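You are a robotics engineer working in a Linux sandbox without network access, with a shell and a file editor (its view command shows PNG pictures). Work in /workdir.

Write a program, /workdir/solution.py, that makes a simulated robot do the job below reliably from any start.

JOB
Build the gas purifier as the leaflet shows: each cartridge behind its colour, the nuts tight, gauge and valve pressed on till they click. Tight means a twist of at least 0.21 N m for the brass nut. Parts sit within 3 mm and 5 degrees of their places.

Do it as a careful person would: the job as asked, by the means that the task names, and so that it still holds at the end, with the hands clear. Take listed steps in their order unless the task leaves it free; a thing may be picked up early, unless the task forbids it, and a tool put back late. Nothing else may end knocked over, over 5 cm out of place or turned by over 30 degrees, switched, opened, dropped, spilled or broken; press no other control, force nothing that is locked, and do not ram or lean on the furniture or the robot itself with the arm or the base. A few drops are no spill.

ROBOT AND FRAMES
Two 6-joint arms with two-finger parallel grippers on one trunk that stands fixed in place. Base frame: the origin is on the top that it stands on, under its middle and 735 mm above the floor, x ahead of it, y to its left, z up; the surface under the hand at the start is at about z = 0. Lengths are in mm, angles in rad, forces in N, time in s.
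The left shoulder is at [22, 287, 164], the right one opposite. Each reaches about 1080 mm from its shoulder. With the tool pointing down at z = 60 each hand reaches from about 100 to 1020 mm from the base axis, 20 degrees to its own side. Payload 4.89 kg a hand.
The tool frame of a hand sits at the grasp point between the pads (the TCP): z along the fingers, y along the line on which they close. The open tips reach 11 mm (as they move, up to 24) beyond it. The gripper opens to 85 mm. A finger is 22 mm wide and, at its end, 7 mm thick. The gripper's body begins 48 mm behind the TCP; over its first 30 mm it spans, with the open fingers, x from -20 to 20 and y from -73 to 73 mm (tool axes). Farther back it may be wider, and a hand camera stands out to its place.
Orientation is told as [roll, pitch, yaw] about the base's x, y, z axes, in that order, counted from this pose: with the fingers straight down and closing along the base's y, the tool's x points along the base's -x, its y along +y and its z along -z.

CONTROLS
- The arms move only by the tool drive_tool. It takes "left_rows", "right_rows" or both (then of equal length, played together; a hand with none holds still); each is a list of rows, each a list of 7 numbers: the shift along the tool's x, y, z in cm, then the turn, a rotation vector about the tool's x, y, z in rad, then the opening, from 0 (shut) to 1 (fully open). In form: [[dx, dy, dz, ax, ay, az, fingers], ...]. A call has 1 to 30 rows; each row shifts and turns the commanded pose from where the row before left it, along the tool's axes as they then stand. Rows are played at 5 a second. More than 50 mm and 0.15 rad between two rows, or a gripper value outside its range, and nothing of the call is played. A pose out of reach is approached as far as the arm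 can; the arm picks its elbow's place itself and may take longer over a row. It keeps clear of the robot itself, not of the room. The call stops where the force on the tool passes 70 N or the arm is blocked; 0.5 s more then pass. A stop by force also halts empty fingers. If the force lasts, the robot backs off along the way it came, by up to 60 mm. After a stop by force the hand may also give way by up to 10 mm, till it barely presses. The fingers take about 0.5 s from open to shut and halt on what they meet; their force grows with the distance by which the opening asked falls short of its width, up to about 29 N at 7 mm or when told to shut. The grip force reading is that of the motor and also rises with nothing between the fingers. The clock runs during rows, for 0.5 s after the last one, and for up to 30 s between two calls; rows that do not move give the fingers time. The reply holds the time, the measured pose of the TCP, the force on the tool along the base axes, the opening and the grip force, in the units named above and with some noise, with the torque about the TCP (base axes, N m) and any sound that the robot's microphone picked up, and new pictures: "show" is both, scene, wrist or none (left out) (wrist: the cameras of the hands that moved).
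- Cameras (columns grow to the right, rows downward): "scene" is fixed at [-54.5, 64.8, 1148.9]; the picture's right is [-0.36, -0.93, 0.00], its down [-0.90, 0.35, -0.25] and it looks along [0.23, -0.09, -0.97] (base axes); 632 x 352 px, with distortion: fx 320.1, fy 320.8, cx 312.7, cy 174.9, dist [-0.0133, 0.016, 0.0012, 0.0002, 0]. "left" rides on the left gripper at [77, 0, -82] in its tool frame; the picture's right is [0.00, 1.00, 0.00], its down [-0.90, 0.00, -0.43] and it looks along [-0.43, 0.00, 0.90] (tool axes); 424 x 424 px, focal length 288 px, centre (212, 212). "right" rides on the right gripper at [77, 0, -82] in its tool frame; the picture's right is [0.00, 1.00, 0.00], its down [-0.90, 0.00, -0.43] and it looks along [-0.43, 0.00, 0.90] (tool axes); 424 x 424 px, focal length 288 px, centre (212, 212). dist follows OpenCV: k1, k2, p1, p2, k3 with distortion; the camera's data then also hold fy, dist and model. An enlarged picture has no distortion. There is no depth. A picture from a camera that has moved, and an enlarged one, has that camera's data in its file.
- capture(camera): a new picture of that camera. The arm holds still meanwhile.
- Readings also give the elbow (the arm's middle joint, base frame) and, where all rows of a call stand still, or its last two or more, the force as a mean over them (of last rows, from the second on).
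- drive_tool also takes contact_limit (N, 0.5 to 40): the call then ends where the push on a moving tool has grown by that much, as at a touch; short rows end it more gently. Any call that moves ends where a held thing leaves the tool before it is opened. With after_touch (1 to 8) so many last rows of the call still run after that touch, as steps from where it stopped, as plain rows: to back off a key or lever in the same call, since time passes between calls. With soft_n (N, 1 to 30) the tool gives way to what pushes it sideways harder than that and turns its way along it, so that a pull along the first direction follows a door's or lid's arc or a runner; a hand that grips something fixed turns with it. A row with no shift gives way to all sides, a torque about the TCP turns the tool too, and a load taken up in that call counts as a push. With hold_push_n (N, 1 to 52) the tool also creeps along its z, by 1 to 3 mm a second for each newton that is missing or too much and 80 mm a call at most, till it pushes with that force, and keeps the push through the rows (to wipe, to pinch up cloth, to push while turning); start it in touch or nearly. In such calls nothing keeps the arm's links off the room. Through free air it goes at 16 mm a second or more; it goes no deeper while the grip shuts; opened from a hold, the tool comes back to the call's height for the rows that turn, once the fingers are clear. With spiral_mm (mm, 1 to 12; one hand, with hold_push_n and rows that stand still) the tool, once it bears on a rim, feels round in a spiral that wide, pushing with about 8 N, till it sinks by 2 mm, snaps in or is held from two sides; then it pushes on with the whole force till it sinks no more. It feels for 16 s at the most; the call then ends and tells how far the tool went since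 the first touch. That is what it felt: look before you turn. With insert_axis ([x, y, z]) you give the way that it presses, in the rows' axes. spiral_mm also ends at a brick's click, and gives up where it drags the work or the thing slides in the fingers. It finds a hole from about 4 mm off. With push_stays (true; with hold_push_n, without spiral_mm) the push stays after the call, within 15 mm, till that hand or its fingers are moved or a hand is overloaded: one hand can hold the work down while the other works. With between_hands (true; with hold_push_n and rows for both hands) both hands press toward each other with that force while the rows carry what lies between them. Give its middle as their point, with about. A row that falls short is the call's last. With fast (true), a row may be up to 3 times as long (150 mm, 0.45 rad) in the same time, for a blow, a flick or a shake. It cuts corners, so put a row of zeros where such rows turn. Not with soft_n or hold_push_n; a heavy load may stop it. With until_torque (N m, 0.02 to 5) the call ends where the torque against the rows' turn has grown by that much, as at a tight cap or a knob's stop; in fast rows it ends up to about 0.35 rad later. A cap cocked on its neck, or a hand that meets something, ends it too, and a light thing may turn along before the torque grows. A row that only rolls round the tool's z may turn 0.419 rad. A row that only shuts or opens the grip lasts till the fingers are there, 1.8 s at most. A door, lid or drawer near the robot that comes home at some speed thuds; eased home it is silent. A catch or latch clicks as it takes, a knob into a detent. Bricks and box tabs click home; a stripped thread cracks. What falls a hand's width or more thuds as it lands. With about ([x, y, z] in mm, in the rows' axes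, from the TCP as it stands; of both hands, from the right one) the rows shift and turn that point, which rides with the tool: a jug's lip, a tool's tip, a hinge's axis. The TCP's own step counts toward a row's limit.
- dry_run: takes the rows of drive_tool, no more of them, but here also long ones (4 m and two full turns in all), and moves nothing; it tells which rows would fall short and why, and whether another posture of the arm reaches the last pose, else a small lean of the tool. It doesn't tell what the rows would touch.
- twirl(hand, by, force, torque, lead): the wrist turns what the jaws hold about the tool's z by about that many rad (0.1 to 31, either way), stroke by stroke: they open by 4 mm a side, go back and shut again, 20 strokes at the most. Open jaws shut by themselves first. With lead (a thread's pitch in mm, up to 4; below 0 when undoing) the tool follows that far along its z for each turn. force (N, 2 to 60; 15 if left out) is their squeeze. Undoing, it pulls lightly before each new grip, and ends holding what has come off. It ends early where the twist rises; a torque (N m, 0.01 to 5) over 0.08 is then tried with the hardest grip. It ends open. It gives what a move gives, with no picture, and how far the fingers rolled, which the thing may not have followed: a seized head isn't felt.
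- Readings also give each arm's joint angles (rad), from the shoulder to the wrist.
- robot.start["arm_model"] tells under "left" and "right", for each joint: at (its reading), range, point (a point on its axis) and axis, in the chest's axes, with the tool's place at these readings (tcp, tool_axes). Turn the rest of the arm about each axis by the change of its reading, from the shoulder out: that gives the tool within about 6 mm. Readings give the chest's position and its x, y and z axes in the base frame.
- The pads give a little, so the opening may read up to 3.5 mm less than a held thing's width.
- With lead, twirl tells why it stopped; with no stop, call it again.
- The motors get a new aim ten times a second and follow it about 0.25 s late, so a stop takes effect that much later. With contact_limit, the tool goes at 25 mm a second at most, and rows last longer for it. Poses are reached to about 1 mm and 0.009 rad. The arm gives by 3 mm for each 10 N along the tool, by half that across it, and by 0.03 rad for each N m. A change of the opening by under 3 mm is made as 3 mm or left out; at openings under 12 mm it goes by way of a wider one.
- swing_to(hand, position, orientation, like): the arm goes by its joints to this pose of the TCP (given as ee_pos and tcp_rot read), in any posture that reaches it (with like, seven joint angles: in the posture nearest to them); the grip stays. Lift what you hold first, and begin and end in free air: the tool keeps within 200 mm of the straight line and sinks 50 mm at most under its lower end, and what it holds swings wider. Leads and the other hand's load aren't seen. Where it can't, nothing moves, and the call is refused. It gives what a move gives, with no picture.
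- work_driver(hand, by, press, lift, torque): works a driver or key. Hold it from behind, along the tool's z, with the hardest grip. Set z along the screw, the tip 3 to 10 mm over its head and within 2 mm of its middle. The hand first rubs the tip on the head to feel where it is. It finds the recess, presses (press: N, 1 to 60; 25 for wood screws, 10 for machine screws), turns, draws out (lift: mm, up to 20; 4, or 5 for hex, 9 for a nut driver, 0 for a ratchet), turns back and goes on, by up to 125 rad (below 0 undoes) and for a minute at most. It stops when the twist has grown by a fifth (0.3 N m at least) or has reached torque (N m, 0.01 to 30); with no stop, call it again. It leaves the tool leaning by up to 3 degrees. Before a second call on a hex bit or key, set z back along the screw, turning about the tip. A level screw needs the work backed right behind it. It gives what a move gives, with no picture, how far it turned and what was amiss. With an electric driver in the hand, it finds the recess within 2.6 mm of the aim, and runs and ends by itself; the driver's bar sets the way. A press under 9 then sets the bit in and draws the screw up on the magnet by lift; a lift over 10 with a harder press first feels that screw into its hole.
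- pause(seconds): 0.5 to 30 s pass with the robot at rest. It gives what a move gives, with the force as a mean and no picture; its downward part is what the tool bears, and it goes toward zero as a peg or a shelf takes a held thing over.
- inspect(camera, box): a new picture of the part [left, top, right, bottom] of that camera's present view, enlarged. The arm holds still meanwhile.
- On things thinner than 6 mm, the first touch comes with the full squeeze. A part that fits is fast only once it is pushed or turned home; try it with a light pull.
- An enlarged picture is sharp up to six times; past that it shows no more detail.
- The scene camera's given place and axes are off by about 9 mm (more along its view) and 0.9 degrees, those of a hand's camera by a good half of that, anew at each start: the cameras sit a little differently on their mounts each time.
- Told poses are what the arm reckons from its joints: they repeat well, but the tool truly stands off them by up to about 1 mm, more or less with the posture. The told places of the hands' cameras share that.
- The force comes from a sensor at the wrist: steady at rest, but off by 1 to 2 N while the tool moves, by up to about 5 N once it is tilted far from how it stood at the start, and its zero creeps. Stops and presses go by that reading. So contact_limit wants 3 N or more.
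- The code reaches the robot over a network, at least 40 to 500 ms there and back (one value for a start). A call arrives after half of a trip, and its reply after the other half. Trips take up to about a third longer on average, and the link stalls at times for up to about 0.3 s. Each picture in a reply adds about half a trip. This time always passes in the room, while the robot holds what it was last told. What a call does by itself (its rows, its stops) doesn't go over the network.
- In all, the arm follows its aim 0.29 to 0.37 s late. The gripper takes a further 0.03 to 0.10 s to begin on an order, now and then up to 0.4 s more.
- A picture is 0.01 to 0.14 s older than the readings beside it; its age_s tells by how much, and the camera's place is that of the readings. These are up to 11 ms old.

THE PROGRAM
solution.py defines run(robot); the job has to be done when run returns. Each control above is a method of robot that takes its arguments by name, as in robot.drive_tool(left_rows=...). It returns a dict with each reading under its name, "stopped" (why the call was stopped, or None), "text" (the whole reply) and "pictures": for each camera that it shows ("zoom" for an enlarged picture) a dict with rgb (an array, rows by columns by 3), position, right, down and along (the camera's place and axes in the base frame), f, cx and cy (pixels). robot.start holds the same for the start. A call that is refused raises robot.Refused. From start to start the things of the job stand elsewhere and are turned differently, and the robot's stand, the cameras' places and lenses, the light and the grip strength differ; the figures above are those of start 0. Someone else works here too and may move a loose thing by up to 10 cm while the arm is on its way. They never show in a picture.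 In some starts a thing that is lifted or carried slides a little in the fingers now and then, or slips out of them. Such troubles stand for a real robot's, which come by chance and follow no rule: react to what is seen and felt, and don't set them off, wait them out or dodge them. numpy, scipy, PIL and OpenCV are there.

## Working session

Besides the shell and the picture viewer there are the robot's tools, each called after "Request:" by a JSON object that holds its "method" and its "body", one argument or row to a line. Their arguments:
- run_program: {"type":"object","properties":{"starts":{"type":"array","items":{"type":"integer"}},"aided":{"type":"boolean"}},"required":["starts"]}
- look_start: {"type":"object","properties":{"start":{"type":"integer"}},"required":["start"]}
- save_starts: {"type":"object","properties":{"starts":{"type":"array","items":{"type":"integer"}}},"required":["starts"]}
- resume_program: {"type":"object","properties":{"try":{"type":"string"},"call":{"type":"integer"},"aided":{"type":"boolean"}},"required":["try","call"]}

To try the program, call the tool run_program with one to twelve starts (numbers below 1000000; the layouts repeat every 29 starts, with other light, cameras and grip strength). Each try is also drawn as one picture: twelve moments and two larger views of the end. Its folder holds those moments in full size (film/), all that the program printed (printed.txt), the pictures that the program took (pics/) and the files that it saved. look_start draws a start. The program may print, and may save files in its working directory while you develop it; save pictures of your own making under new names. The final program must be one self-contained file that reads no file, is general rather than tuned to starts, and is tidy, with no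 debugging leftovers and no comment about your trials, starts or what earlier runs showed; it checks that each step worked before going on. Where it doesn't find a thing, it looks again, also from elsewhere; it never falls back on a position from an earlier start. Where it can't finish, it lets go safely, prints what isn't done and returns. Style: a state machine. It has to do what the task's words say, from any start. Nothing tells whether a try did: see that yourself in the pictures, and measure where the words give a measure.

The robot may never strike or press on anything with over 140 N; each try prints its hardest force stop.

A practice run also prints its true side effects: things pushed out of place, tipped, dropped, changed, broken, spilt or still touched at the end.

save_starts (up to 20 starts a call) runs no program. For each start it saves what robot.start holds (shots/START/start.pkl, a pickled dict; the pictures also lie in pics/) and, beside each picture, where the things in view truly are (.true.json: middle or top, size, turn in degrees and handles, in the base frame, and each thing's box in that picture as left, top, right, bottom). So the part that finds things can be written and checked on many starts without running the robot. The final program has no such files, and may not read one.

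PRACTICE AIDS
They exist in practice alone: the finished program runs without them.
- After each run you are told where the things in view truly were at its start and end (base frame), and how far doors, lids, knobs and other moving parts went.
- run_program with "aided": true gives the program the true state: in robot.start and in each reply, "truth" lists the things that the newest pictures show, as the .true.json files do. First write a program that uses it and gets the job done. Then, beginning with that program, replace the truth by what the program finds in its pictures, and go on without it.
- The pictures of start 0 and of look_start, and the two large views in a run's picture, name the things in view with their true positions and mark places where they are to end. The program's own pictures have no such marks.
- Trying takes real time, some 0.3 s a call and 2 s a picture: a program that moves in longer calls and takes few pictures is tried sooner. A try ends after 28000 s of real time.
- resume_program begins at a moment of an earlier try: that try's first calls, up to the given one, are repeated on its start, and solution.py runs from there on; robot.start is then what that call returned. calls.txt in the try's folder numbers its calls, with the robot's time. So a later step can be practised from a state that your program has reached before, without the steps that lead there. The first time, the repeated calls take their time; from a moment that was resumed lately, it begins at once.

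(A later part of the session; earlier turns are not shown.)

```bash
cd /workdir && cat src/g_plan.py
```

```text
# ---------------------------------------------------------------- planning the handling

PAD_HALF_WIDTH, PAD_LENGTH, OVER_TABLE = 11.0, 37.0, 2.5
AMPLE_ROOM, FAIR_ROOM, SCANT_ROOM = 10.0, 6.0, 0.5
HOVER_MORE, OVER_PIN = 55.0, 25.0
AMPLE_SLACK, SCANT_SLACK = 22.0, 9.0
ALL_YAWS = np.arange(24) * np.pi / 12
FITTING_LEANS = (0.0, -0.25, 0.25, -0.5, 0.5)
LYING_LEANS, LYING_ROLLS, OFF_MIDDLE = (0.0, -0.4, 0.4, -0.8), (0.25, -0.25, 0.5, -0.5), 7.0
STEEP_LEANS, MORE_LEANS = (-0.75, -1.0), (-0.9, -1.1, -1.2, -0.65, 0.65, 0.8)


@dataclass(eq=False)
class Seat:
    """A place on the manifold for one part: on the rod or port at `spot`."""
    kind: Kind
    spot: tuple
    done: bool = False


@dataclass
class Stance:
    """A pose of the tool at a part's place, the fingers' opening there, and the straight way out of it."""
    position: np.ndarray
    axes: np.ndarray
    opening: float
    way: np.ndarray
    clear: float
    far: float
    room: float = 0.0

    def backed(self, distance):
        return self.position + distance * self.way

    def far_joints(self, arm):
        return arm.kinematics.inverse(self.backed(self.far), self.axes)


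@dataclass
class Plan:
    """How one arm takes a part to its seat or, with no seat, to a better place on the table."""
    arm: Arm
    parking: np.ndarray
    part: Part
    hold: Part
    pick: Stance
    place: Stance
    seat: Seat = None

    @property
    def room(self):
        return min(self.pick.room, self.place.room)

    @property
    def outcome(self):
        return self.hold.out_of(self.place.position, self.place.axes)


@dataclass
class Way:
    """A way to move a part: the part from the end it is taken by, the tool's turns to take it, and its last lean.

    With `aside`, the part is held that far off the middle of the pads."""
    taken: Part
    turns: list
    last_lean: float
    aside: float = 0.0


def finger_tips(width):
    """The outer corners of the finger tips, as far down and out as they get round a thing of this width."""
    return np.array([[x, y, tip_reach(width)] for x in (-PAD_HALF_WIDTH, PAD_HALF_WIDTH)
                     for y in (-width / 2 - 11, width / 2 + 11)])


def hold_for(part, axes, last_lean, aside=0.0):
    """The part in the tool frame, as much on the pads as the table allows with these axes and at the last lean."""
    kind, tips = part.kind, finger_tips(2 * part.kind.radius)
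    hold = Part(kind, -kind.band.mean() * (part.axis @ axes), part.axis @ axes)
    sideways = [aside] if aside else np.arange(-14, 14.5)
    shifts = np.array([[x, 0.0, z] for x in sideways for z in np.arange(-5, 40, 0.5)])
    band = hold.foot + kind.band[:, None] * hold.axis + shifts[:, None]
    depth = np.minimum(PAD_HALF_WIDTH - np.abs(band[..., 0]),
                       PAD_LENGTH / 2 - np.abs(band[..., 2] - tips[0, 2] + PAD_LENGTH / 2))
    on_pads = step_up(depth, 0.0, 1.5).mean(1)
    for up in (axes[2], tool_axes(0.0, last_lean)[2]):
        on_pads *= (tips @ up).min() - (hold.corners() @ up).min() - shifts @ up >= OVER_TABLE
    best = np.argmax(on_pads - 0.006 * np.abs(shifts[:, 0]) + 0.001 * shifts[:, 2])
    hold.foot = hold.foot + shifts[best]
    return hold if on_pads[best] > 0.45 else None


def either_end(part):
    return [part, part.reversed()] if part.lying and part.kind.ends_alike else [part]


def best_of(plans, enough=AMPLE_ROOM):
    """The first plan with enough room, or else the roomiest, or None."""
    best = None
    for plan in plans:
        if best is None or plan.room > best.room:
            best = plan
        if best.room >= enough:
            break
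    return best


class Planner:
    """Finds grasps and ways for the cell as it stands now.

    A thorough one tries more turns of the tool, and opens the fingers less, and holds parts askew."""

    def __init__(self, cell, shunned, thorough=False):
        self.cell, self.shunned, self.thorough = cell, shunned, thorough
        self.yaws = np.arange(72) * np.pi / 36 if thorough else ALL_YAWS
        self.leans = FITTING_LEANS + STEEP_LEANS + (MORE_LEANS if thorough else ())
        self.known_parkings, self.known_fits, self.known_outcomes = {}, {}, {}

    def crews(self):
        """Each arm with each parked posture of the other."""
        for arm in self.cell.free_arms():
            if arm not in self.known_parkings:
                self.known_parkings[arm] = list(self.cell.parkings(self.cell.arms[OTHER[arm.name]]))
            for parking in self.known_parkings[arm]:
                yield arm, parking

    def stances(self, arm, parking, hold, poses, ignore, lift=None):
        """The stances that put the held part's foot as in `poses` (foot, tool axes), the best first."""
        options, corners, tips = [], hold.corners(), finger_tips(30.0)
        opening = 2 * hold.kind.radius + (SCANT_SLACK if self.thorough else AMPLE_SLACK)
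        for foot, axes in poses:
            for way in [UP] + ([-axes[:, 2]] if lift is None and axes[2, 2] > -0.99 else []):
                clear = (corners @ (way @ axes)).max() - (tips @ (way @ axes)).min() + 12
                far = max(lift or 0.0, clear + HOVER_MORE)
                options.append(Stance(foot - axes @ hold.foot, axes, opening, way, clear, far))
        places = np.array([option.backed(np.linspace(0, option.far, 5)[:, None]) for option in options])
        turns = np.array([[option.axes] * 5 for option in options])
        joints = arm.kinematics.inverse(places, turns)
        joints[np.ptp(joints[..., 5], axis=1) > 2] = np.nan
        joints[np.isnan(joints).any((1, 2))] = np.nan
        rooms = arm.clearance(joints.reshape(-1, 6), hand_balls(opening), ignore, parking, None)
        rooms = rooms.reshape(len(options), -1).min(1)
        if lift is None and rooms.max() >= SCANT_ROOM:
            rooms = np.minimum(rooms, self.load_room(hold, places, turns, ignore))
        for option, room in zip(options, rooms):
            failures = sum(hand == arm.name and np.linalg.norm(option.position - position) < 30
                           and np.abs(option.axes - axes).max() < 0.3 for hand, position, axes in self.shunned)
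            option.room = min(room, SCANT_ROOM + 0.75 - 0.5 * failures) if failures else room
        rooms = np.array([option.room for option in options])
        merit = np.minimum(rooms, 25) - np.nan_to_num(np.abs(joints[:, 0, 5] - arm.joints[5]) + np.abs(joints[:, 0, 5]))
        return [options[k] for k in np.argsort(-merit) if rooms[k] >= SCANT_ROOM]

    def load_room(self, hold, places, turns, ignore):
        """Room round the held part on its way up; it need not have more than where it rests."""
        load = hold.balls()
        centres = places[:, :, None] + np.einsum("...ij,nj->...ni", turns, load[:, :3])
        balls = np.concatenate([centres, np.broadcast_to(load[:, 3:], centres.shape[:-1] + (1,))], -1)
        gaps = least_gap(MAST + self.cell.obstacles(ignore), [balls.reshape(-1, len(load), 4)]).reshape(len(places), -1)
        return np.where(gaps < gaps[:, :1] - 2, gaps, np.inf).min(1)

    def stack_at(self, seat):
        """The seat's rod or port, its collar and the parts that are on it."""
        pin, collar = self.cell.manifold.pins[seat.spot], self.cell.manifold.collars[seat.spot]
        return [pin, collar] + [part for part in self.cell.fitted if flat_distance(part.foot, pin.place) < 10]

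    def fit_stances(self, arm, parking, hold, lean, seat):
        key = (arm.name, parking[0], lean, seat)
        if key not in self.known_fits:
            foot = self.cell.manifold.point([*seat.spot, seat.kind.seat], arm.name)
            stack = self.stack_at(seat)
            self.known_fits[key] = self.stances(arm, parking, hold, [(foot, tool_axes(yaw, lean)) for yaw in self.yaws],
                                                stack, stack[0].top - seat.kind.seat + OVER_PIN)
        return self.known_fits[key]

    @staticmethod
    def gets_to(arm, parking, pick):
        """Whether the arm has a free way to the part."""
        return arm.route(pick.far_joints(arm), riding=riding_balls(pick.opening), other_joints=parking) is not None

    @staticmethod
    def gets_on(plan):
        """Whether the arm has a free way on with the part."""
        arm, riding = plan.arm, riding_balls(2 * plan.part.kind.radius, plan.hold)
        return arm.route(plan.place.far_joints(arm), plan.pick.far_joints(arm), riding=riding, ignore=[plan.part],
                         other_joints=plan.parking) is not None

    def fits(self, part, seat):
        """Plans that take the part straight to its seat. What is screwed or pressed is held upright."""
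        if not part.upright:
            return
        for lean in (0.0,) if part.kind in FASTENERS else FITTING_LEANS:
            hold = hold_for(part, tool_axes(0.0, lean), lean)
            for arm, parking in self.crews() if hold else ():
                places = self.fit_stances(arm, parking, hold, lean, seat)
                poses = [(part.foot, tool_axes(yaw, lean)) for yaw in self.yaws]
                picks = self.stances(arm, parking, hold, poses, [part]) if places else []
                plans = (Plan(arm, parking, part, hold, pick, place, seat) for pick, place in zip(picks[:3], places * 3)
                         if self.gets_to(arm, parking, pick))
                yield from islice(filter(self.gets_on, plans), 1)

    def free_spots(self, part):
        """Places on the bare table that are well clear of everything, the handiest first."""
        spots = WORK_GRID[::5, ::5] + 15 * UP
        inside = ConvexHull(np.array(self.cell.work_places)[:, :2]).equations
        bases = [Post(arm.kinematics.foot, 190.0, 100.0) for arm in self.cell.arms.values()]
        gaps = np.min([thing.distance(spots) for thing in self.cell.obstacles([part]) + MAST + bases], 0)
        gaps = np.minimum(gaps, self.cell.bare_table[::5, ::5] + 25) - part.kind.radius
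        free = (gaps > 45) & ((spots[..., :2] @ inside[:, :2].T + inside[:, 2]).max(-1) < 30)
        away = np.linalg.norm(spots - at_height(part.middle, 15), axis=-1)
        free &= (away > 50) | (not part.upright)
        cost = away - 4 * np.minimum(gaps, 90)
        chosen = []
        for spot in spots[free][np.argsort(cost[free])]:
            if all(flat_distance(spot, other) > 55 for other in chosen):
                chosen.append(spot)
        return chosen

    def handy_spots(self, part, seat):
        """The free spots at which an arm that reaches the seat can take the part upright, and its room at the seat."""
        spots, handy, seat_room = self.free_spots(part)[:40], set(), 0.0
        hold = hold_for(Part.resting(part.kind, np.zeros(3), UP), tool_axes(0.0), 0.0)
        poses = [(at_height(spot, 0), tool_axes(yaw)) for spot in spots for yaw in ALL_YAWS[1::6]]
        for hand in HANDS if spots else ():
            for arm, parking in self.crews():
                places = self.fit_stances(arm, parking, hold, 0.0, seat) if arm.name == hand else []
                if places and self.gets_to(arm, parking, places[0]):
                    picks = [s for s in self.stances(arm, parking, hold, poses, [part]) if s.room >= 1.5 * AMPLE_ROOM]
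                    handy |= {k for k, spot in enumerate(spots) for s in picks if flat_distance(s.position, spot) < 20}
                    seat_room = max(seat_room, places[0].room)
                    break
        return [spots[k] for k in sorted(handy)], seat_room

    def rightings(self, part):
        """The ways to turn the part toward upright."""
        swings, ways = [], []
        for taken in either_end(part):
            yaw, rise = taken.yaw, np.pi / 2 - taken.pitch
            swings += ([(taken, [yaw], rise), (taken, [yaw + np.pi], -rise)] if part.lying
                       else [(taken, self.yaws, np.pi / 2), (taken, self.yaws, -np.pi / 2)])
        for lean, (taken, yaws, swing) in product((0.55, 0.4, 0.7), swings):
            first, last = (lean - swing, lean) if swing > 0 else (lean, lean + swing)
            ways.append(Way(taken, [tool_axes(yaw, first) for yaw in yaws], last))
        return ways

    def shifts(self, part):
        """The ways to move the part as it rests; one that leans on something is set down as it can rest alone."""
        asides = (0.0, OFF_MIDDLE, -OFF_MIDDLE) if self.thorough else (0.0,)
        if not part.lying:
            return [Way(part, [tool_axes(yaw, lean) for yaw in self.yaws], lean, aside)
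                    for aside in asides for lean in self.leans]
        styles = [(0.0, aside) for aside in asides] + [(roll, 0.0) for roll in LYING_ROLLS if self.thorough]
        ends = [(taken, yaw, sign * (taken.settled().pitch - taken.pitch)) for taken in either_end(part)
                for yaw, sign in ((taken.yaw, 1), (taken.yaw + np.pi, -1))]
        return [Way(taken, [turn(roll * part.axis) @ tool_axes(yaw, lean)], lean + swing, aside)
                for roll, aside in styles for lean in LYING_LEANS for taken, yaw, swing in ends]

    def moves(self, part, ways, spots, helps):
        """Plans that take the part in one of these ways and set it down on one of the spots so that it `helps`."""
        for way in ways if spots else ():
            hold = hold_for(way.taken, way.turns[0], way.last_lean, way.aside)
            for arm, parking in self.crews() if hold else ():
                poses = [(way.taken.foot, axes) for axes in way.turns]
                picks = [pick for pick in self.stances(arm, parking, hold, poses, [part])[:3]
                         if self.gets_to(arm, parking, pick)]
                plans = (Plan(arm, parking, part, hold, picks[0], place)
                         for place in self.rests(arm, parking, part, hold, way.last_lean, spots)) if picks else ()
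                yield from islice((plan for plan in islice(plans, 24) if helps(plan) and self.gets_on(plan)), 1)

    def rests(self, arm, parking, part, hold, lean, spots):
        """Stances that set the held part down on the spots: a few for each, ample room first."""
        scant = []
        for spot in spots:
            poses = [(Part.resting(part.kind, spot, axes @ hold.axis).foot, axes)
                     for axes in (tool_axes(yaw, lean) for yaw in ALL_YAWS[::2])]
            places = [place for place in self.stances(arm, parking, hold, poses, [part]) if place.way is UP]
            for place in places[:6 if hold.out_of(*poses[0]).lying else 1]:
                if place.room >= AMPLE_ROOM:
                    yield place
                else:
                    scant.append(place)
        yield from scant

    def pick_anew(self, plan, axes):
        """The plan's grasp at its part's present place, with the tool's axes as given, or None."""
        picks = self.stances(plan.arm, plan.parking, plan.hold, [(plan.part.foot, axes)], [plan.part])
        return next((pick for pick in picks if pick.way @ plan.pick.way > 0.99), None)

    def put_back(self, plan):
        """A plan that sets the part in the hand down as it rested before, on its old place or a free one, or None."""
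        arm, part, pick = plan.arm, plan.part, plan.pick
        hold, lean = part.into(pick.position, pick.axes), -np.arcsin(pick.axes[2, 0])
        spots = ([part.middle] if part.on_table else []) + self.free_spots(part)
        for place in islice(self.rests(arm, plan.parking, part, hold, lean, spots), 30):
            if arm.route(place.far_joints(arm)) is not None:
                return Plan(arm, plan.parking, part, hold, pick, place)
        return None

    def afterwards(self, move, question):
        """The answer of a planner for the cell as the move would leave it."""
        key = (move.part, question, *np.round([*move.outcome.foot, *10 * move.outcome.axis]))
        if key not in self.known_outcomes:
            moved = move.outcome.settled()
            with self.cell.supposing(move.part, moved):
                self.known_outcomes[key] = question(Planner(self.cell, self.shunned), moved)
        return self.known_outcomes[key]

    def relay(self, part, seat):
        """A move after which the part is easy to fit, or nearer to upright, or easier to set upright; or None."""
        def fits_next(planner, moved):
            return not moved.upright or planner.fit_room(moved, seat) >= min(AMPLE_ROOM, seat_room - 1)

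        def rights_next(planner, moved):
            return any(move.room >= better for move in planner.moves(moved, planner.rightings(moved), spots[:6], bool))

        spots, seat_room = self.handy_spots(part, seat)
        ways = self.shifts(part) if part.upright else self.rightings(part)
        direct = best_of(self.moves(part, ways, spots, lambda move: self.afterwards(move, fits_next)))
        if part.upright or (direct and direct.room >= FAIR_ROOM):
            return direct
        better = direct.room + 4 if direct else 0.0
        shift = best_of(self.moves(part, self.shifts(part), spots, lambda move: self.afterwards(move, rights_next)))
        return shift if shift and shift.room >= better else direct

    def clearings(self, pairs):
        """Moves that take away another part that bars the way to one of these parts or seats."""
        def unbarred(planner, _=None):
            return any(planner.fit_room(part, seat) > 0 or (not part.upright and planner.relay(part, seat))
                       for part, seat in pairs if part in self.cell.loose)

        places = [part.middle for part, _ in pairs] + [self.stack_at(seat)[0].place for _, seat in pairs]
        places += [arm.kinematics.foot for arm in self.cell.arms.values()]
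        gaps = {other: min(flat_distance(other.middle, place) for place in places) for other in self.cell.loose}
        for other in sorted(gaps, key=gaps.get):
            with self.cell.supposing(other):
                bars = gaps[other] < 260 and unbarred(Planner(self.cell, self.shunned))
            if bars:
                yield from self.moves(other, self.shifts(other), self.free_spots(other),
                                      lambda move: self.afterwards(move, unbarred))

    def fit_room(self, part, seat):
        plan = best_of(self.fits(part, seat))
        return plan.room if plan else 0.0

    def next_plan(self, seats):
        """The best next move toward filling one of these seats, or None."""
        pairs = [(part, seat) for seat in seats for part in self.cell.loose if part.kind is seat.kind]
        first_pairs = list({part: seat for part, seat in reversed(pairs)}.items())
        plan = best_of(plan for pair in first_pairs for plan in self.fits(*pair))
        if plan is None or plan.pick.room < AMPLE_ROOM:
            move = best_of(filter(None, (self.relay(*pair) for pair in first_pairs)))
            if move and (plan is None or move.room > plan.room + 4):
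                return move
        return plan or best_of(self.clearings(first_pairs))


# ---------------------------------------------------------------- a leaflet in the way

LEAN_BACK, PINCH_OPENING, OFF_TABLE, OFF_EDGE = -0.35, 45.0, 30.0, 45.0
PINCHES = list(product((0.0, 50.0, -50.0, 100.0, -100.0), (0.0, 0.25, -0.25, 0.5, -0.5), (1, -1)))


@dataclass(eq=False)
class Hoist:
    """How one arm holds a leaflet `aloft` while the other works; the other waits at `parking` as it goes up or down."""
    arm: Arm
    parking: np.ndarray
    board: Board
    pinch: Stance
    aloft: np.ndarray = None

    def balls(self):
        balls = self.board.balls()
        return np.column_stack([(balls[:, :3] - self.pinch.position) @ self.pinch.axes, balls[:, 3]])

    @property
    def raised(self):
        """The joints with which the leaflet hangs just over its place."""
        return self.arm.kinematics.inverse(self.pinch.position + OFF_TABLE * UP, self.pinch.axes)

    @contextmanager
    def supposed(self):
        self.arm.hoist = self
        try:
            yield
        finally:
            self.arm.hoist = None


def pinches_on(board, arm, parking):
    """The stances in which the arm has room to take the leaflet by its top edge, the best first."""
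    stances, hand = [], hand_balls(PINCH_OPENING)
    for aside, slant, way in PINCHES:
        position, axes = board.pinch(aside, slant, way)
        pinch = Stance(position, axes, PINCH_OPENING, -board.pinch(aside, 0.0, way)[1][:, 2], OFF_EDGE, OFF_EDGE)
        joints = arm.kinematics.inverse(np.array([position, pinch.backed(pinch.far), position + OFF_TABLE * UP]), axes)
        over_edge = (board.distance(position + hand[:4, :3] @ axes.T) - hand[:4, 3]).min()
        if not np.isnan(joints).any() and over_edge > FAIR_ROOM:
            pinch.room = min(arm.clearance(joints, hand, [board], parking).min(), 25.0) - 0.1 * abs(aside)
            stances.append(pinch)
    return sorted((pinch for pinch in stances if pinch.room > AMPLE_ROOM), key=lambda pinch: -pinch.room)


def hoists_of(cell, board, arm):
    """The ways for the arm to take the leaflet up level, and to hold it high and to its own side."""
    parkings = [parking for lean in (0.0, LEAN_BACK) for parking in cell.parkings(cell.arms[OTHER[arm.name]], lean)]
    for parking in parkings:
        for pinch in pinches_on(board, arm, parking)[:4]:
            for inward in (-0.55, 0.0) if Planner.gets_to(arm, parking, pinch) else ():
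                hoist = Hoist(arm, parking, board, pinch)
                _, lift, bend, fold, sway, roll = hoist.raised
                hoist.aloft = np.append(high_pose(inward, fold - lift - bend)[:4], [sway, roll])
                with hoist.supposed():
                    legs = arm.route(hoist.aloft, hoist.raised, other_joints=parking)
                if legs is not None:
                    yield hoist


def plan_hoist(cell, seats):
    """A way to hold a leaflet up after which the other arm can get on with these seats, or None."""
    for board, arm in product(cell.boards, cell.free_arms()):
        for hoist in islice(hoists_of(cell, board, arm), 2):
            with hoist.supposed():
                if Planner(cell, []).next_plan(seats):
                    return hoist
    return None
```

```bash
cd /workdir && cat src/e_motion.py
```

```text
# ---------------------------------------------------------------- moving

NO_LOAD = np.zeros((0, 4))
LINK_HULL = {"post": 6.0, "shoulder": 22.0, "upper": 28.0, "fore": 16.0, "wrist": 6.0, "hand": 0.0}
JAW_HULL = 22.0
ROW_SHIFT, ROW_TURN, ROWS_PER_CALL = 45.0, 0.14, 30
TRAVEL_ROOM = 20.0
OVER_PARTS = 112.0
TOUCH = 5.0


def pose_line(position, axes, to_position, to_axes, count):
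    """`count` poses on the straight way from one pose to another, the last included."""
    share = np.arange(1, count + 1)[:, None] / count
    return position + share * (to_position - position), axes @ turn(share * rotvec_of(axes.T @ to_axes))


def riding_balls(opening, held=None):
    """The hand, and what it holds, as balls in the tool frame."""
    return np.vstack([hand_balls(opening), NO_LOAD if held is None else held.balls()])


class Arm:
    """One arm: its latest readings, the part (in the tool frame) or the leaflet that it holds, and its moves."""

    def __init__(self, cell, name):
        self.cell, self.name = cell, name
        start = cell.robot.start
        self.kinematics = Kinematics(start["arm_model"][name], start["chest position"])
        self.asked_opening = FULL_OPENING
        self.held, self.hoist = None, None
        self.mount_error = np.zeros(6)
        self.turning_range = [-np.pi, np.pi]

    def reading(self, key):
        return np.array(self.cell.readings[f"{self.name}_{key}"], float)

    @property
    def position(self):
        return self.reading("ee_pos")

    @property
    def axes(self):
        return Rotation.from_euler("xyz", self.reading("tcp_rot")).as_matrix() @ DOWN

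    @property
    def joints(self):
        return self.reading("joint angles")[ARM_JOINTS]

    @property
    def opening(self):
        return float(np.clip(self.reading("opening"), 0, FULL_OPENING))

    def grips(self, kind):
        return -4.0 < self.opening - 2 * kind.radius < 2.0

    def carried(self):
        """The held part in the base frame."""
        return self.held.out_of(self.position, self.axes)

    def riding_balls(self):
        return riding_balls(self.opening, self.held or self.hoist)

    def hull(self, joints, riding):
        """The arm's groups of balls, grown to the size with which the links meet things."""
        groups = self.kinematics.balls(joints, riding)
        return {name: balls + [0, 0, 0, LINK_HULL[name]] for name, balls in groups.items()}

    def clearance(self, joints, riding=None, ignore=(), other_joints=None, floor=0.0):
        """Room left round the arm at each of these joint readings; below zero is a collision.

        With no `floor`, the fingers and what they hold may come down to the table."""
        joints, riding = np.atleast_2d(joints), self.riding_balls() if riding is None else riding
        room = np.full(len(joints), -np.inf)
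        valid = (joints[:, 0] > self.turning_range[0]) & (joints[:, 0] < self.turning_range[1])
        if not valid.any():
            return room
        groups = self.hull(joints[valid], riding)
        other = self.cell.arms[OTHER[self.name]]
        partner = other.hull(other.joints if other_joints is None else other_joints, other.riding_balls())
        things = MAST + FURNITURE + [Balls(np.vstack(list(partner.values())))] + self.cell.obstacles(ignore)
        post, upper, fore, wrist, hand = (groups[name] for name in ("post", "upper", "fore", "wrist", "hand"))
        trunk = np.concatenate([post, groups["shoulder"], upper[:, :10]], 1)
        low = np.concatenate([fore, wrist, hand[:, :BULKY_BALLS if floor is None else None]], 1)
        gaps = [least_gap(things, [upper[:, 3:], fore[:, :6], fore[:, 6:], wrist, hand[:, :4], hand[:, 4:]]),
                (low[..., 2] - low[..., 3]).min(1) - max(floor or 0.0, self.cell.floor)]
        # The robot knows these gaps exactly, so a few millimetres are as good as ample room.
        for exact in (least_gap(things, [groups["shoulder"], upper[:, :3]]), mutual_gap(fore[:, 4:], post),
                      mutual_gap(np.concatenate([wrist, hand[:, :4], hand[:, HAND_BALLS:]], 1), trunk),
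                      mutual_gap(hand[:, 4:HAND_BALLS], trunk) - JAW_HULL):
            gaps.append(5.0 * exact)
        room[valid] = np.min(gaps, 0)
        return room

    # -- planning

    def straight(self, joints, position, axes=None):
        """The joints along a straight move of the tool from where `joints` put it."""
        start, start_axes = self.kinematics.forward(joints)
        axes = start_axes if axes is None else axes
        count = max(np.linalg.norm(position - start) / 15, np.linalg.norm(rotvec_of(start_axes.T @ axes)) / 0.1)
        return self.kinematics.inverse(*pose_line(start, start_axes, position, axes, int(count) + 1))

    def sweep(self, joints, goal):
        count = int(np.abs((goal - joints) * [3.0, 2.5, 2.0, 1.2, 1.0, 0.6]).max() / 0.06) + 1
        return np.linspace(joints, goal, count + 1)[1:]

    def route_over(self, start, goal, height, via=None):
        """Up to `height`, across by the joints (by way of `via`), and down to the goal."""
        ends = []
        for joints in (start, goal):
            position = self.kinematics.forward(joints)[0]
            rise = self.straight(joints, at_height(position, height)) if position[2] < height - 1 else NO_LOAD
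            if np.isnan(rise).any():
                return None
            ends.append(np.array([joints, *rise]))
        stops = [ends[0][-1], ends[1][-1]] if via is None else [ends[0][-1], via, ends[1][-1]]
        legs = [ends[0][1:]] + [self.sweep(a, b) for a, b in zip(stops, stops[1:])] + [ends[1][-2::-1]]
        return [leg for leg in legs if len(leg)]

    def can_turn(self, start, goal, ignore):
        """Whether the shoulder, which nothing can lift, passes over everything as the first joint turns."""
        joints = np.linspace([start, 0, 0, 0, 0, 0], [goal, 0, 0, 0, 0, 0], 20)
        balls = self.hull(joints, NO_LOAD)["shoulder"]
        room = np.min([(thing.distance(balls[..., :3]) - balls[..., 3]).min(1)
                       for thing in FURNITURE + self.cell.obstacles(ignore)], 0)
        return room.min() > min(room[0] - 0.3, 0.0)

    def route(self, goal, start=None, **around):
        """The lowest way to the goal that passes over all loose parts with room to spare, or None.

        It comes as legs of joint readings. Room may be short only while leaving or arriving."""
        start = self.joints if start is None else start
        if self.clearance(goal, **around)[0] < 0 or not self.can_turn(start[0], goal[0], around.get("ignore", ())):
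            return None
        riding = around.get("riding", self.riding_balls())
        hang = max((riding[:, 3] - riding[:, :3] @ self.kinematics.forward(q)[1][2]).max() for q in (start, goal))
        trials = [(OVER_PARTS + hang + more, None) for more in (0, 35, 70, 120, 190, 280, 380)] + [(0.0, None)]
        random = np.random.default_rng(0)
        for _ in range(40):
            via = (start + goal) / 2 + random.normal(0, [0.5, 0.35, 0.35, 0.0, 0.0, 0.5])
            via[3] = via[1] + via[2]
            inside = (via > self.kinematics.limits[:, 0] + 0.1) & (via < self.kinematics.limits[:, 1] - 0.1)
            if inside.all() and self.kinematics.forward(via)[0][2] > OVER_PARTS + hang:
                trials.append((random.choice([0.0, 330.0, 420.0]), via))
        best, best_room, least = None, 3.0, min(self.clearance(start, **around)[0], 0.0)
        for height, via in trials:
            legs = self.route_over(start, goal, height, via)
            if legs is None:
                continue
            if self.clearance(np.vstack(legs)[3:-3:4], **around).min(initial=0.0) < least - 15:
                continue
            room = self.clearance(np.vstack([start, *legs]), **around)
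            ends = np.minimum(np.maximum.accumulate(room), np.maximum.accumulate(room[::-1])[::-1])
            tightest = room[room < ends - 1.5].min(initial=np.inf)
            if tightest >= TRAVEL_ROOM:
                return legs
            if tightest > best_room:
                best, best_room = legs, tightest
        return best

    # -- driving

    def rows_through(self, positions, orientations):
        rows, position, axes = [], self.position, self.axes
        for to_position, to_axes in zip(positions, orientations):
            rows.append([*(axes.T @ (to_position - position) / 10), *rotvec_of(axes.T @ to_axes),
                         self.asked_opening / FULL_OPENING])
            position, axes = to_position, to_axes
        return np.array(rows).tolist()

    def play(self, rows, **options):
        """Plays rows; gives the reply of the last call, or of the one that was stopped."""
        for first in range(0, len(rows), ROWS_PER_CALL):
            reply = self.cell.call("drive_tool", **{f"{self.name}_rows": rows[first:first + ROWS_PER_CALL]},
                                   **options)
            if self.held and self.asked_opening == 0 and not self.grips(self.held.kind):
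                raise Trouble(f"the {self.held.kind.name} slipped out of the fingers")
            if reply["stopped"]:
                break
        return reply

    def follow(self, legs):
        positions, orientations = [self.position], [self.axes]
        for leg in legs:
            places, turns = self.kinematics.forward(leg)
            for k in range(len(leg)):
                if (k == len(leg) - 1 or np.linalg.norm(places[k + 1] - positions[-1]) > ROW_SHIFT
                        or np.linalg.norm(rotvec_of(orientations[-1].T @ turns[k + 1])) > ROW_TURN):
                    positions.append(places[k])
                    orientations.append(turns[k])
        return self.play(self.rows_through(positions[1:], orientations[1:]))

    def travel(self, goal):
        """Goes to these joint readings by a free way."""
        for _ in range(3):
            start, legs = self.joints, self.route(goal)
            if legs is None:
                raise Trouble(f"the {self.name} arm finds no free way")
            stopped = self.follow(legs)["stopped"]
            if stopped:
                self.back_off(np.vstack([start, *legs]), "upper arm" in stopped)
                raise Trouble(f"the {self.name} arm was stopped: {stopped}")
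            if np.abs(self.joints - goal).max() < 0.05:
                return
        raise Trouble(f"the {self.name} arm falls short of its aim")

    def back_off(self, path, for_good):
        """Goes back a little along the path on which the arm was stopped; `for_good`, it never turns so far again."""
        stop = self.joints
        reached = int(np.abs(path - stop).max(1).argmin())
        self.follow([path[max(reached - 12, 0):reached + 1][::-1]])
        if for_good and abs(stop[0] - self.joints[0]) > 0.05:
            self.turning_range[int(stop[0] > self.joints[0])] = (stop[0] + self.joints[0]) / 2

    def move(self, position, axes=None, step=ROW_SHIFT, **options):
        """Moves the tool in a straight line, `step` mm a row at most."""
        axes = self.axes if axes is None else axes
        count = max(np.linalg.norm(position - self.position) / step,
                    np.linalg.norm(rotvec_of(self.axes.T @ axes)) / ROW_TURN)
        return self.play(self.rows_through(*pose_line(self.position, self.axes, position, axes, int(count) + 1)),
                         **options)

    def settle(self, position, axes, point=np.zeros(3)):
        """Moves to a pose and corrects it until this point of the tool frame is on its mark."""
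        for _ in range(4):
            self.go(position, axes)
            miss = np.linalg.norm(self.position + self.axes @ point - position - axes @ point)
            if miss < 0.6 and np.linalg.norm(rotvec_of(axes.T @ self.axes)) < 0.012:
                return

    def go(self, position, axes=None):
        """A straight move through free air."""
        stopped = self.move(position, axes, 30.0)["stopped"]
        if stopped or np.linalg.norm(self.position - position) > 5:
            raise Trouble(f"the {self.name} arm did not reach its aim: {stopped or 'it fell short'}")

    def feel(self, way, expected, beyond, step=1.5):
        """Moves along `way` until a touch, slowly near the `expected` distance; tells whether there was one."""
        gone = [step]
        while gone[-1] < expected + beyond:
            gone.append(gone[-1] + (5.0 if 10 < gone[-1] < expected - 15 else step))
        gone[-1] = max(expected + beyond, 0.0)
        rows = self.rows_through([self.position + far * way for far in gone], [self.axes] * len(gone))
        return bool(self.play(rows, contact_limit=TOUCH)["stopped"])

    def push(self, force, **options):
        """Pushes straight down with this force; gives the reply."""
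        return self.play(self.rows_through([self.position] * 10, [self.axes] * 10), hold_push_n=force, **options)

    def free_roll(self, most):
        """How far the tool can roll about its own z, up to `most`, which tells the way."""
        rolls = np.linspace(0, most, 9)
        joints = self.joints + rolls[1:, None] * np.eye(6)[5]
        free = (np.abs(joints[:, 5]) < self.kinematics.limits[5, 1] - 0.1) & (
            self.clearance(joints, hand_balls(self.opening), floor=None) > 0)
        return float(rolls[np.argmin(np.append(free, False))])

    def roll(self, angle, **options):
        count = int(abs(angle) / 0.2) + 1
        return self.play([[0.0] * 5 + [angle / count, self.asked_opening / FULL_OPENING]] * count, **options)

    def set_opening(self, opening):
        self.asked_opening = float(np.clip(opening, 0, FULL_OPENING))
        return self.play([[0.0] * 6 + [self.asked_opening / FULL_OPENING]])
```

```bash
cd /workdir && cat src/f_cell.py && cat src/d2_boards.py && cat dev/leaf.py
```

```text
# ---------------------------------------------------------------- the work cell

PICTURE_SIZE, FOCAL = 424, 288.0
OVER_LEAFLETS = 280.0
PARKING_ANGLES = (0.55, 0.0, -0.55, 0.3, -0.3, -1.1, -1.6, 1.1)


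def high_pose(inward, lean=0.0, sway=0.0):
    """Joints that hold the hand high over the table, with the arm turned `inward`."""
    return np.array([inward, 0.0, 1.05, 1.05 + lean, np.pi / 2 - sway, 0.0])


def parked(inward, lean=0.0):
    """Joints that hold the whole arm up and out of the other one's way."""
    return np.array([inward, lean, 0.5, 0.5 + lean, np.pi / 2, 0.0])


class Cell:
    """The robot and what is known of the things round it."""

    def __init__(self, robot):
        self.robot, self.readings = robot, robot.start
        self.arms = {hand: Arm(self, hand) for hand in HANDS}
        self.floor = OVER_LEAFLETS
        self.manifold, self.boards = None, []
        self.loose, self.fitted, self.lost, self.look_alikes = [], [], [], []
        self.work_places, self.outposts, self.surroundings = [], [], None
        self.bare_table = None
        self.random = np.random.default_rng(1)

    def call(self, control, **arguments):
        try:
            reply = getattr(self.robot, control)(**arguments)
        except self.robot.Refused as refusal:
            raise Trouble(f"{control} was refused: {refusal}") from refusal
        if "left_ee_pos" in reply:
            self.readings = reply
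        return reply

    def free_arms(self):
        """The arms that hold no leaflet up, the right one first."""
        return [arm for arm in (self.arms["right"], self.arms["left"]) if arm.hoist is None]

    def standing_boards(self):
        return [board for board in self.boards if not any(a.hoist and a.hoist.board is board for a in self.arms.values())]

    def fixed(self):
        return self.standing_boards() + ([] if self.manifold is None else self.manifold.solids) + self.fitted

    def obstacles(self, ignore=()):
        things = self.fixed() + self.loose + self.lost + self.look_alikes + [self.surroundings]
        return [thing for thing in things if thing is not None and thing not in ignore]

    @contextmanager
    def supposing(self, part, moved=None):
        """For a moment, takes it that the part were moved there, or gone."""
        loose = self.loose
        self.loose = [other for other in loose if other is not part] + ([moved] if moved else [])
        try:
            yield
        finally:
            self.loose = loose

    def missing(self):
        """The kinds of the parts whose places are not known."""
        kinds = list(ALL_PARTS)
        for part in self.loose + self.fitted:
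            kinds.remove(part.kind)
        return kinds

    def lose(self, part):
        """Notes that a part is not where it was; its last place is still kept clear."""
        self.loose = [other for other in self.loose if other is not part]
        self.lost.append(part)

    def add_found(self, part):
        alike = [other for other in self.lost if other.kind is part.kind]
        if alike:
            self.lost.remove(min(alike, key=lambda other: flat_distance(other.middle, part.middle)))
        self.loose.append(part)
        self.widen_work_area([part.middle])

    def recheck(self, view):
        """Gives up the loose parts that this view would show well, but does not."""
        for part in list(self.loose):
            usable = view.without(in_front_of(view, part, self.fixed() + self.loose))
            _, score, shown = best_shift(view, usable, part, 8)
            in_sight = min(shown, likeness_in(view, usable, part, NO_SHIFT)[1][0]) > 0.5
            if in_sight and score < NO_LIKENESS and fit_resting(view, usable, part, 8)[0] is None:
                self.lose(part)

    def sight_missing(self, views, dismissed, grid, least):
        return sight_parts(views, self.missing(), self.loose + self.look_alikes + dismissed, self.fixed(), grid, least)

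    def widen_work_area(self, places):
        """Lets the hands come down round these places, but not on the way to one that lies far out."""
        for place in places:
            far_out = self.surroundings and self.surroundings.distance(place) < 0
            (self.outposts if far_out else self.work_places).append(place)
        feet = [arm.kinematics.foot for arm in self.arms.values()]
        self.surroundings = Surroundings(self.work_places, feet, self.outposts)

    def map_bare_table(self, views):
        """Notes, for each place on the table, how far it is from anything that is not bare table."""
        bare, seen = 0.0, 0.3
        for view in views:
            pixels = view.project(WORK_GRID)
            usable = view.sample(view.without(self.fixed() + self.loose), pixels)
            bare, seen = bare + usable * view.sample(view.colour("table"), pixels), seen + usable
        known = np.any([part.distance(WORK_GRID) < 25 for part in self.loose] + [bare > 0.6 * seen], 0)
        self.bare_table = GRID_STEP * ndimage.distance_transform_edt(known)

    # -- looking

    def look(self, arm, points=None):
        """A new view from this hand, enlarged round `points` if they are given."""
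        if points is None:
            picture = self.call("capture", camera=arm.name)["pictures"][arm.name]
        else:
            local = ((points - arm.position) @ arm.axes - CAMERA_PLACE) @ CAMERA_AXES
            pixels = np.clip(PICTURE_SIZE / 2 + FOCAL * local[:, :2] / np.maximum(local[:, 2:], 20), 0, PICTURE_SIZE)
            half = int(np.clip(np.ptp(pixels, axis=0).max() / 2 + 24, 36, PICTURE_SIZE / 2))
            x, y = np.clip((pixels.min(0) + pixels.max(0)) / 2, half, PICTURE_SIZE - half).astype(int).tolist()
            picture = self.call("inspect", camera=arm.name, box=[x - half, y - half, x + half, y + half])
            picture = picture["pictures"]["zoom"]
        return View(picture, arm, self.robot_balls(arm))

    def robot_balls(self, arm):
        """All of the robot that may show in this hand's pictures; only fingers can hide a held part."""
        own, other = (a.kinematics.balls(a.joints, hand_balls(a.opening)) for a in (arm, self.arms[OTHER[arm.name]]))
        fingers = own.pop("hand") + [0, 0, 0, 1.0]
        rest = NO_LOAD if arm.held else np.vstack([*own.values(), *other.values(), MAST_BALLS])
        return np.vstack([fingers, rest + [0, 0, 0, 7.0]])

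    def vantages(self, arm, target, distances, earlier, front=None):
        """Joints from which the camera has a free sight of `target`, the least like the earlier views first.

        The camera stays over the work area; with `front`, on that side of the target."""
        count, draw = 500, self.random.uniform
        axes = np.array([tool_axes(*pair) for pair in zip(draw(-np.pi, np.pi, count), draw(-0.8, 0.6, count))])
        aims = unit(np.column_stack([draw(-0.15, 0.15, count), draw(-0.3, 0.0, count), np.ones(count)]))
        sights = np.einsum("nij,nj->ni", axes, aims @ CAMERA_AXES.T)
        ranges = draw(*distances, count)
        cameras = target - ranges[:, None] * sights
        joints = arm.kinematics.inverse(cameras - axes @ CAMERA_PLACE, axes)
        if front is not None:
            joints[sights @ front > -0.45] = np.nan
        joints[self.surroundings.distance(cameras * [1, 1, 0]) < -100] = np.nan
        free = arm.clearance(joints, floor=OVER_PARTS) > 15
        joints, axes, sights, ranges = joints[free], axes[free], sights[free], ranges[free]
        if not len(joints):
            return joints
        steps = np.arange(20, max(distances[0], 270), 10)
        lines = target - steps[:, None] * sights[:, None]
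        own, other = arm.kinematics.balls(joints, NO_LOAD), self.arms[OTHER[arm.name]]
        links = np.concatenate([own["post"], own["shoulder"], own["upper"]], 1)
        things = [thing for thing in self.fixed() + self.loose + MAST if thing.distance(target) > 0]
        things.append(Balls(np.vstack(list(other.kinematics.balls(other.joints, NO_LOAD).values()))))
        gaps = np.minimum(np.min([thing.distance(lines) for thing in things], 0) + 15,
                          (np.linalg.norm(lines[:, :, None] - links[:, None, :, :3], axis=-1)
                           - links[:, None, :, 3]).min(2))
        novelty = np.ones(len(joints))
        for view in earlier:
            if view.arm is arm:
                novelty = np.minimum(novelty, np.linalg.norm(sights - unit(target - view.place), axis=1)
                                     + 0.3 * np.linalg.norm(axes[..., 1] - view.tool_axes[:, 1], axis=1)
                                     + np.maximum(np.linalg.norm(target - view.place) - distances[1], 0) / 300)
        merit = (novelty + 0.04 * np.minimum(gaps.min(1), 25) - ranges / 1000
                 - 0.03 * np.abs(joints - arm.joints).max(1))
        order = np.argsort(-merit)
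        return joints[order[gaps.min(1)[order] > 15]]

    def go_to_see(self, arm, target, distances, earlier, front=None):
        """Brings the hand's camera to a new place from which `target` shows; False if there is none."""
        self.park(self.arms[OTHER[arm.name]])
        for joints in self.vantages(arm, target, distances, earlier, front)[:3]:
            if arm.route(joints) is not None:
                arm.travel(joints)
                return True
        return False

    def reach(self, arm, joints):
        """Takes the arm to these joints, with the other one parked to let it; False if it cannot."""
        other = self.arms[OTHER[arm.name]]
        for parking in self.parkings(other):
            if arm.route(joints, other_joints=parking) is not None:
                self.park(other, parking)
                arm.travel(joints)
                return True
        return False

    def parkings(self, arm, lean=0.0):
        """The parked postures that the arm can get to, the nearest first."""
        now = arm.joints[0]
        if arm.hoist:
            yield arm.hoist.aloft
            return
        for joints in [parked(now, lean)] + [parked(angle, lean) for angle in PARKING_ANGLES if abs(angle - now) > 0.1]:
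            if np.abs(arm.joints - joints).max() < 0.05 or arm.route(joints) is not None:
                yield joints

    def park(self, arm, joints=None):
        joints = next(self.parkings(arm), None) if joints is None else joints
        if joints is None:
            raise Trouble(f"the {arm.name} arm cannot get out of the way")
        if np.abs(arm.joints - joints).max() > 0.05:
            arm.travel(joints)


# ---------------------------------------------------------------- leaflets

def features(view):
    if "features" not in view.cache:
        grey = cv2.cvtColor(np.clip(view.tones() * 220, 0, 255).astype(np.uint8), cv2.COLOR_RGB2GRAY)
        keys, descriptors = cv2.SIFT_create(contrastThreshold=0.015, sigma=1.2).detectAndCompute(
            grey, view.open.astype(np.uint8))
        rays = unit(view.rays(np.array([key.pt for key in keys]).reshape(-1, 2) - 0.25))
        view.cache["features"] = rays.astype(np.float32), descriptors
    return view.cache["features"]


def raised_points(views):
    """Points well above the table, triangulated from the features that two views share."""
    points = [np.zeros((0, 3))]
    for k, first in enumerate(views):
        for second in views[:k]:
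            base = (second.place - first.place).astype(np.float32)
            (rays_a, marks_a), (rays_b, marks_b) = features(first), features(second)
            if np.linalg.norm(base) < 60 or min(len(rays_a), len(rays_b)) < 2:
                continue
            cosine = rays_a @ rays_b.T
            sine2 = np.maximum(1 - cosine ** 2, 1e-6)
            depth_a = ((rays_a @ base)[:, None] - cosine * (rays_b @ base)) / sine2
            z = float(first.place[2]) + depth_a * rays_a[:, 2:]
            off_plane = np.abs(unit(np.cross(base, rays_a)).astype(np.float32) @ rays_b.T)
            possible = (off_plane < 0.03) & (sine2 > 0.01) & (depth_a > 80) & (z > -30) & (z < 330)
            unlike = np.sqrt(np.maximum(dot(marks_a, marks_a)[:, None] - 2 * marks_a @ marks_b.T
                                        + dot(marks_b, marks_b), 0))
            unlike = np.where(possible, unlike, 420.0)
            best, next_best = np.partition(unlike, 1, axis=1)[:, :2].T
            match = unlike.argmin(1)
            good = (best < 0.75 * next_best) & (unlike.argmin(0)[match] == np.arange(len(match)))
            points.append(first.place + depth_a[good, match[good]][:, None] * rays_a[good])
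    points = np.vstack(points)
    return points[(points[:, 2] > 15) & (np.hypot(points[:, 0], points[:, 1]) < 1400)]


BOARD_WIDTH, BOARD_TOP, BOARD_SLOPE, BOARD_DEPTH = 420.0, 265.0, 0.51, 193.0


@dataclass(eq=False)
class Board:
    """A standing leaflet: `place` is the middle of its front edge, and it leans back along `yaw`."""
    place: np.ndarray
    yaw: float
    half_width: float

    def distance(self, p):
        x, y, z = np.moveaxis((p - self.place) @ yawed(self.yaw), -1, 0)
        back_slope = (BOARD_DEPTH - BOARD_SLOPE * BOARD_TOP) / BOARD_TOP
        section = np.max([(BOARD_SLOPE * z - x) / np.hypot(1, BOARD_SLOPE), z - BOARD_TOP,
                          (x - BOARD_DEPTH + back_slope * z) / np.hypot(1, back_slope)], 0)
        return corner_distance(section, np.abs(y) - self.half_width)

    def corners(self):
        section = [(0.0, 0.0), (BOARD_SLOPE * BOARD_TOP, BOARD_TOP), (BOARD_DEPTH, 0.0)]
        local = [[x, side * self.half_width, z] for x, z in section for side in (-1, 1)]
        return self.place + np.array(local) @ yawed(self.yaw).T

    def balls(self):
        """Its card and its base plate."""
        front, top, back = self.corners().reshape(3, 2, 3)
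        lines = [*np.linspace(front, top, 9), *np.linspace(front, back, 6)[1:]]
        return np.vstack([balls_along(*line, 18.0, 13) for line in lines])

    def pinch(self, aside, slant, way):
        """A pose of the tool that holds the card by its faces at the top, `aside` of its middle and slanted along it."""
        frame = yawed(self.yaw)
        down = -unit(frame @ [BOARD_SLOPE, 0.0, 1.0])
        y, z = way * np.cross(down, frame[:, 1]), np.cos(slant) * down + np.sin(slant) * frame[:, 1]
        edge = self.place + frame @ [BOARD_SLOPE * BOARD_TOP, aside, BOARD_TOP]
        return edge + 8 * down, np.column_stack([np.cross(y, z), y, z])


def find_boards(points):
    """The leaning sheets in a cloud of points."""
    boards = []
    while len(points) > 30 and len(boards) < 3:
        most, best = 0, None
        for yaw in np.radians(np.arange(0, 360, 2)):
            x, y, z = (points @ yawed(yaw)).T
            counts, xs, ys = np.histogram2d(x - BOARD_SLOPE * z, y, (500, 150), [[-1500, 1500]] * 2,
                                            weights=np.minimum(z / 100, 1))
            counts = ndimage.uniform_filter(counts, (3, 21), mode="constant") * 63
            i, j = np.unravel_index(counts.argmax(), counts.shape)
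            if counts[i, j] > most:
                most, best = counts[i, j], (yaw, xs[i] + 3, ys[j] + 10)
        if most < 25:
            break
        yaw, front, middle = best
        for _ in range(4):
            x, y, z = (points @ yawed(yaw)).T
            on = (np.abs(x - BOARD_SLOPE * z - front) < 12) & (np.abs(y - middle) < 235) & (z < BOARD_TOP + 15)
            slope = np.polyfit(y[on], (x - BOARD_SLOPE * z)[on], 1)[0]
            yaw -= slope
            x, y, z = (points[on] @ yawed(yaw)).T
            front, (low, high) = np.median(x - BOARD_SLOPE * z), np.percentile(y, [0.7, 99.3])
            middle = (low + high) / 2
        unseen = max(0.0, BOARD_WIDTH - 35 - (high - low)) / 2
        board = Board(yawed(yaw) @ [front, middle, 0.0], yaw, BOARD_WIDTH / 2 + 4 + unseen)
        patches = np.unique(np.column_stack([y, z]) // 40, axis=0, return_counts=True)[1]
        spine = board.place + np.linspace([95.0, -190.0, 50.0], [95.0, 190.0, 50.0], 12) @ yawed(yaw).T
        if (z > 130).sum() < 30 or (patches > 1).sum() < 12 or any(b.distance(spine).min() < 0 for b in boards):
            break
        boards.append(board)
        points = points[(board.distance(points) > 40) & ~on]
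    return boards
def _cal(j):
    c=j.cell;b=c.boards[0];arm=c.arms['right'];c.park(c.arms['left']);F=yawed(b.yaw)
    down=-unit(F@[BOARD_SLOPE,0,1]);normal=np.cross(down,F[:,1])
    def tr(s):
        c.look(arm);r=c.call('capture',camera='scene');print(s,R(arm.position),R(arm.reading('force')),R(arm.reading('wrist_torque'),2),R(arm.opening),R(arm.reading('finger_force')),[(t['centre'],t['yaw'],t['tilt']) for t in r['truth'] if 'purifier leaflet' in t['name']])
    for side,phi in ((0,0.0),(-120,.4)):
        for s in (1,-1):
            z=np.cos(phi)*down+np.sin(phi)*F[:,1];ax=np.column_stack([np.cross(s*normal,z),s*normal,z])
            p=b.place+F@[BOARD_SLOPE*BOARD_TOP,side,BOARD_TOP]+8*down
            q=arm.kinematics.inverse(p-70*down,ax)
            if not np.isnan(q).any() and arm.route(q,ignore=[]) is not None: break
        else: print('no way',side);continue
        arm.set_opening(50);arm.travel(q);tr('over');arm.go(p,ax);c.call('pause',seconds=1.0);tr('at')
        arm.set_opening(0);c.call('pause',seconds=1.0);tr('shut')
        arm.go(p+120*UP);c.call('pause',seconds=1.0);tr('up')
        arm.move(p+120*UP-100*F[:,0],yawed(.5)@ax);arm.move(p+120*UP,ax);c.call('pause',seconds=1.0);tr('back')
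        arm.go(p+20*UP);print('feel',arm.feel(-UP,20,10));tr('down')
        arm.set_opening(50);arm.go(p-70*down);tr('off')
    return State.DONE
Job.calibrate=_cal
_rec0=Cell.call
def _rc(s,name,**kw):
    if kw.get('camera')=='scene': return _call(s,name,**kw)
    return _rec0(s,name,**kw)
Cell.call=_rc
```

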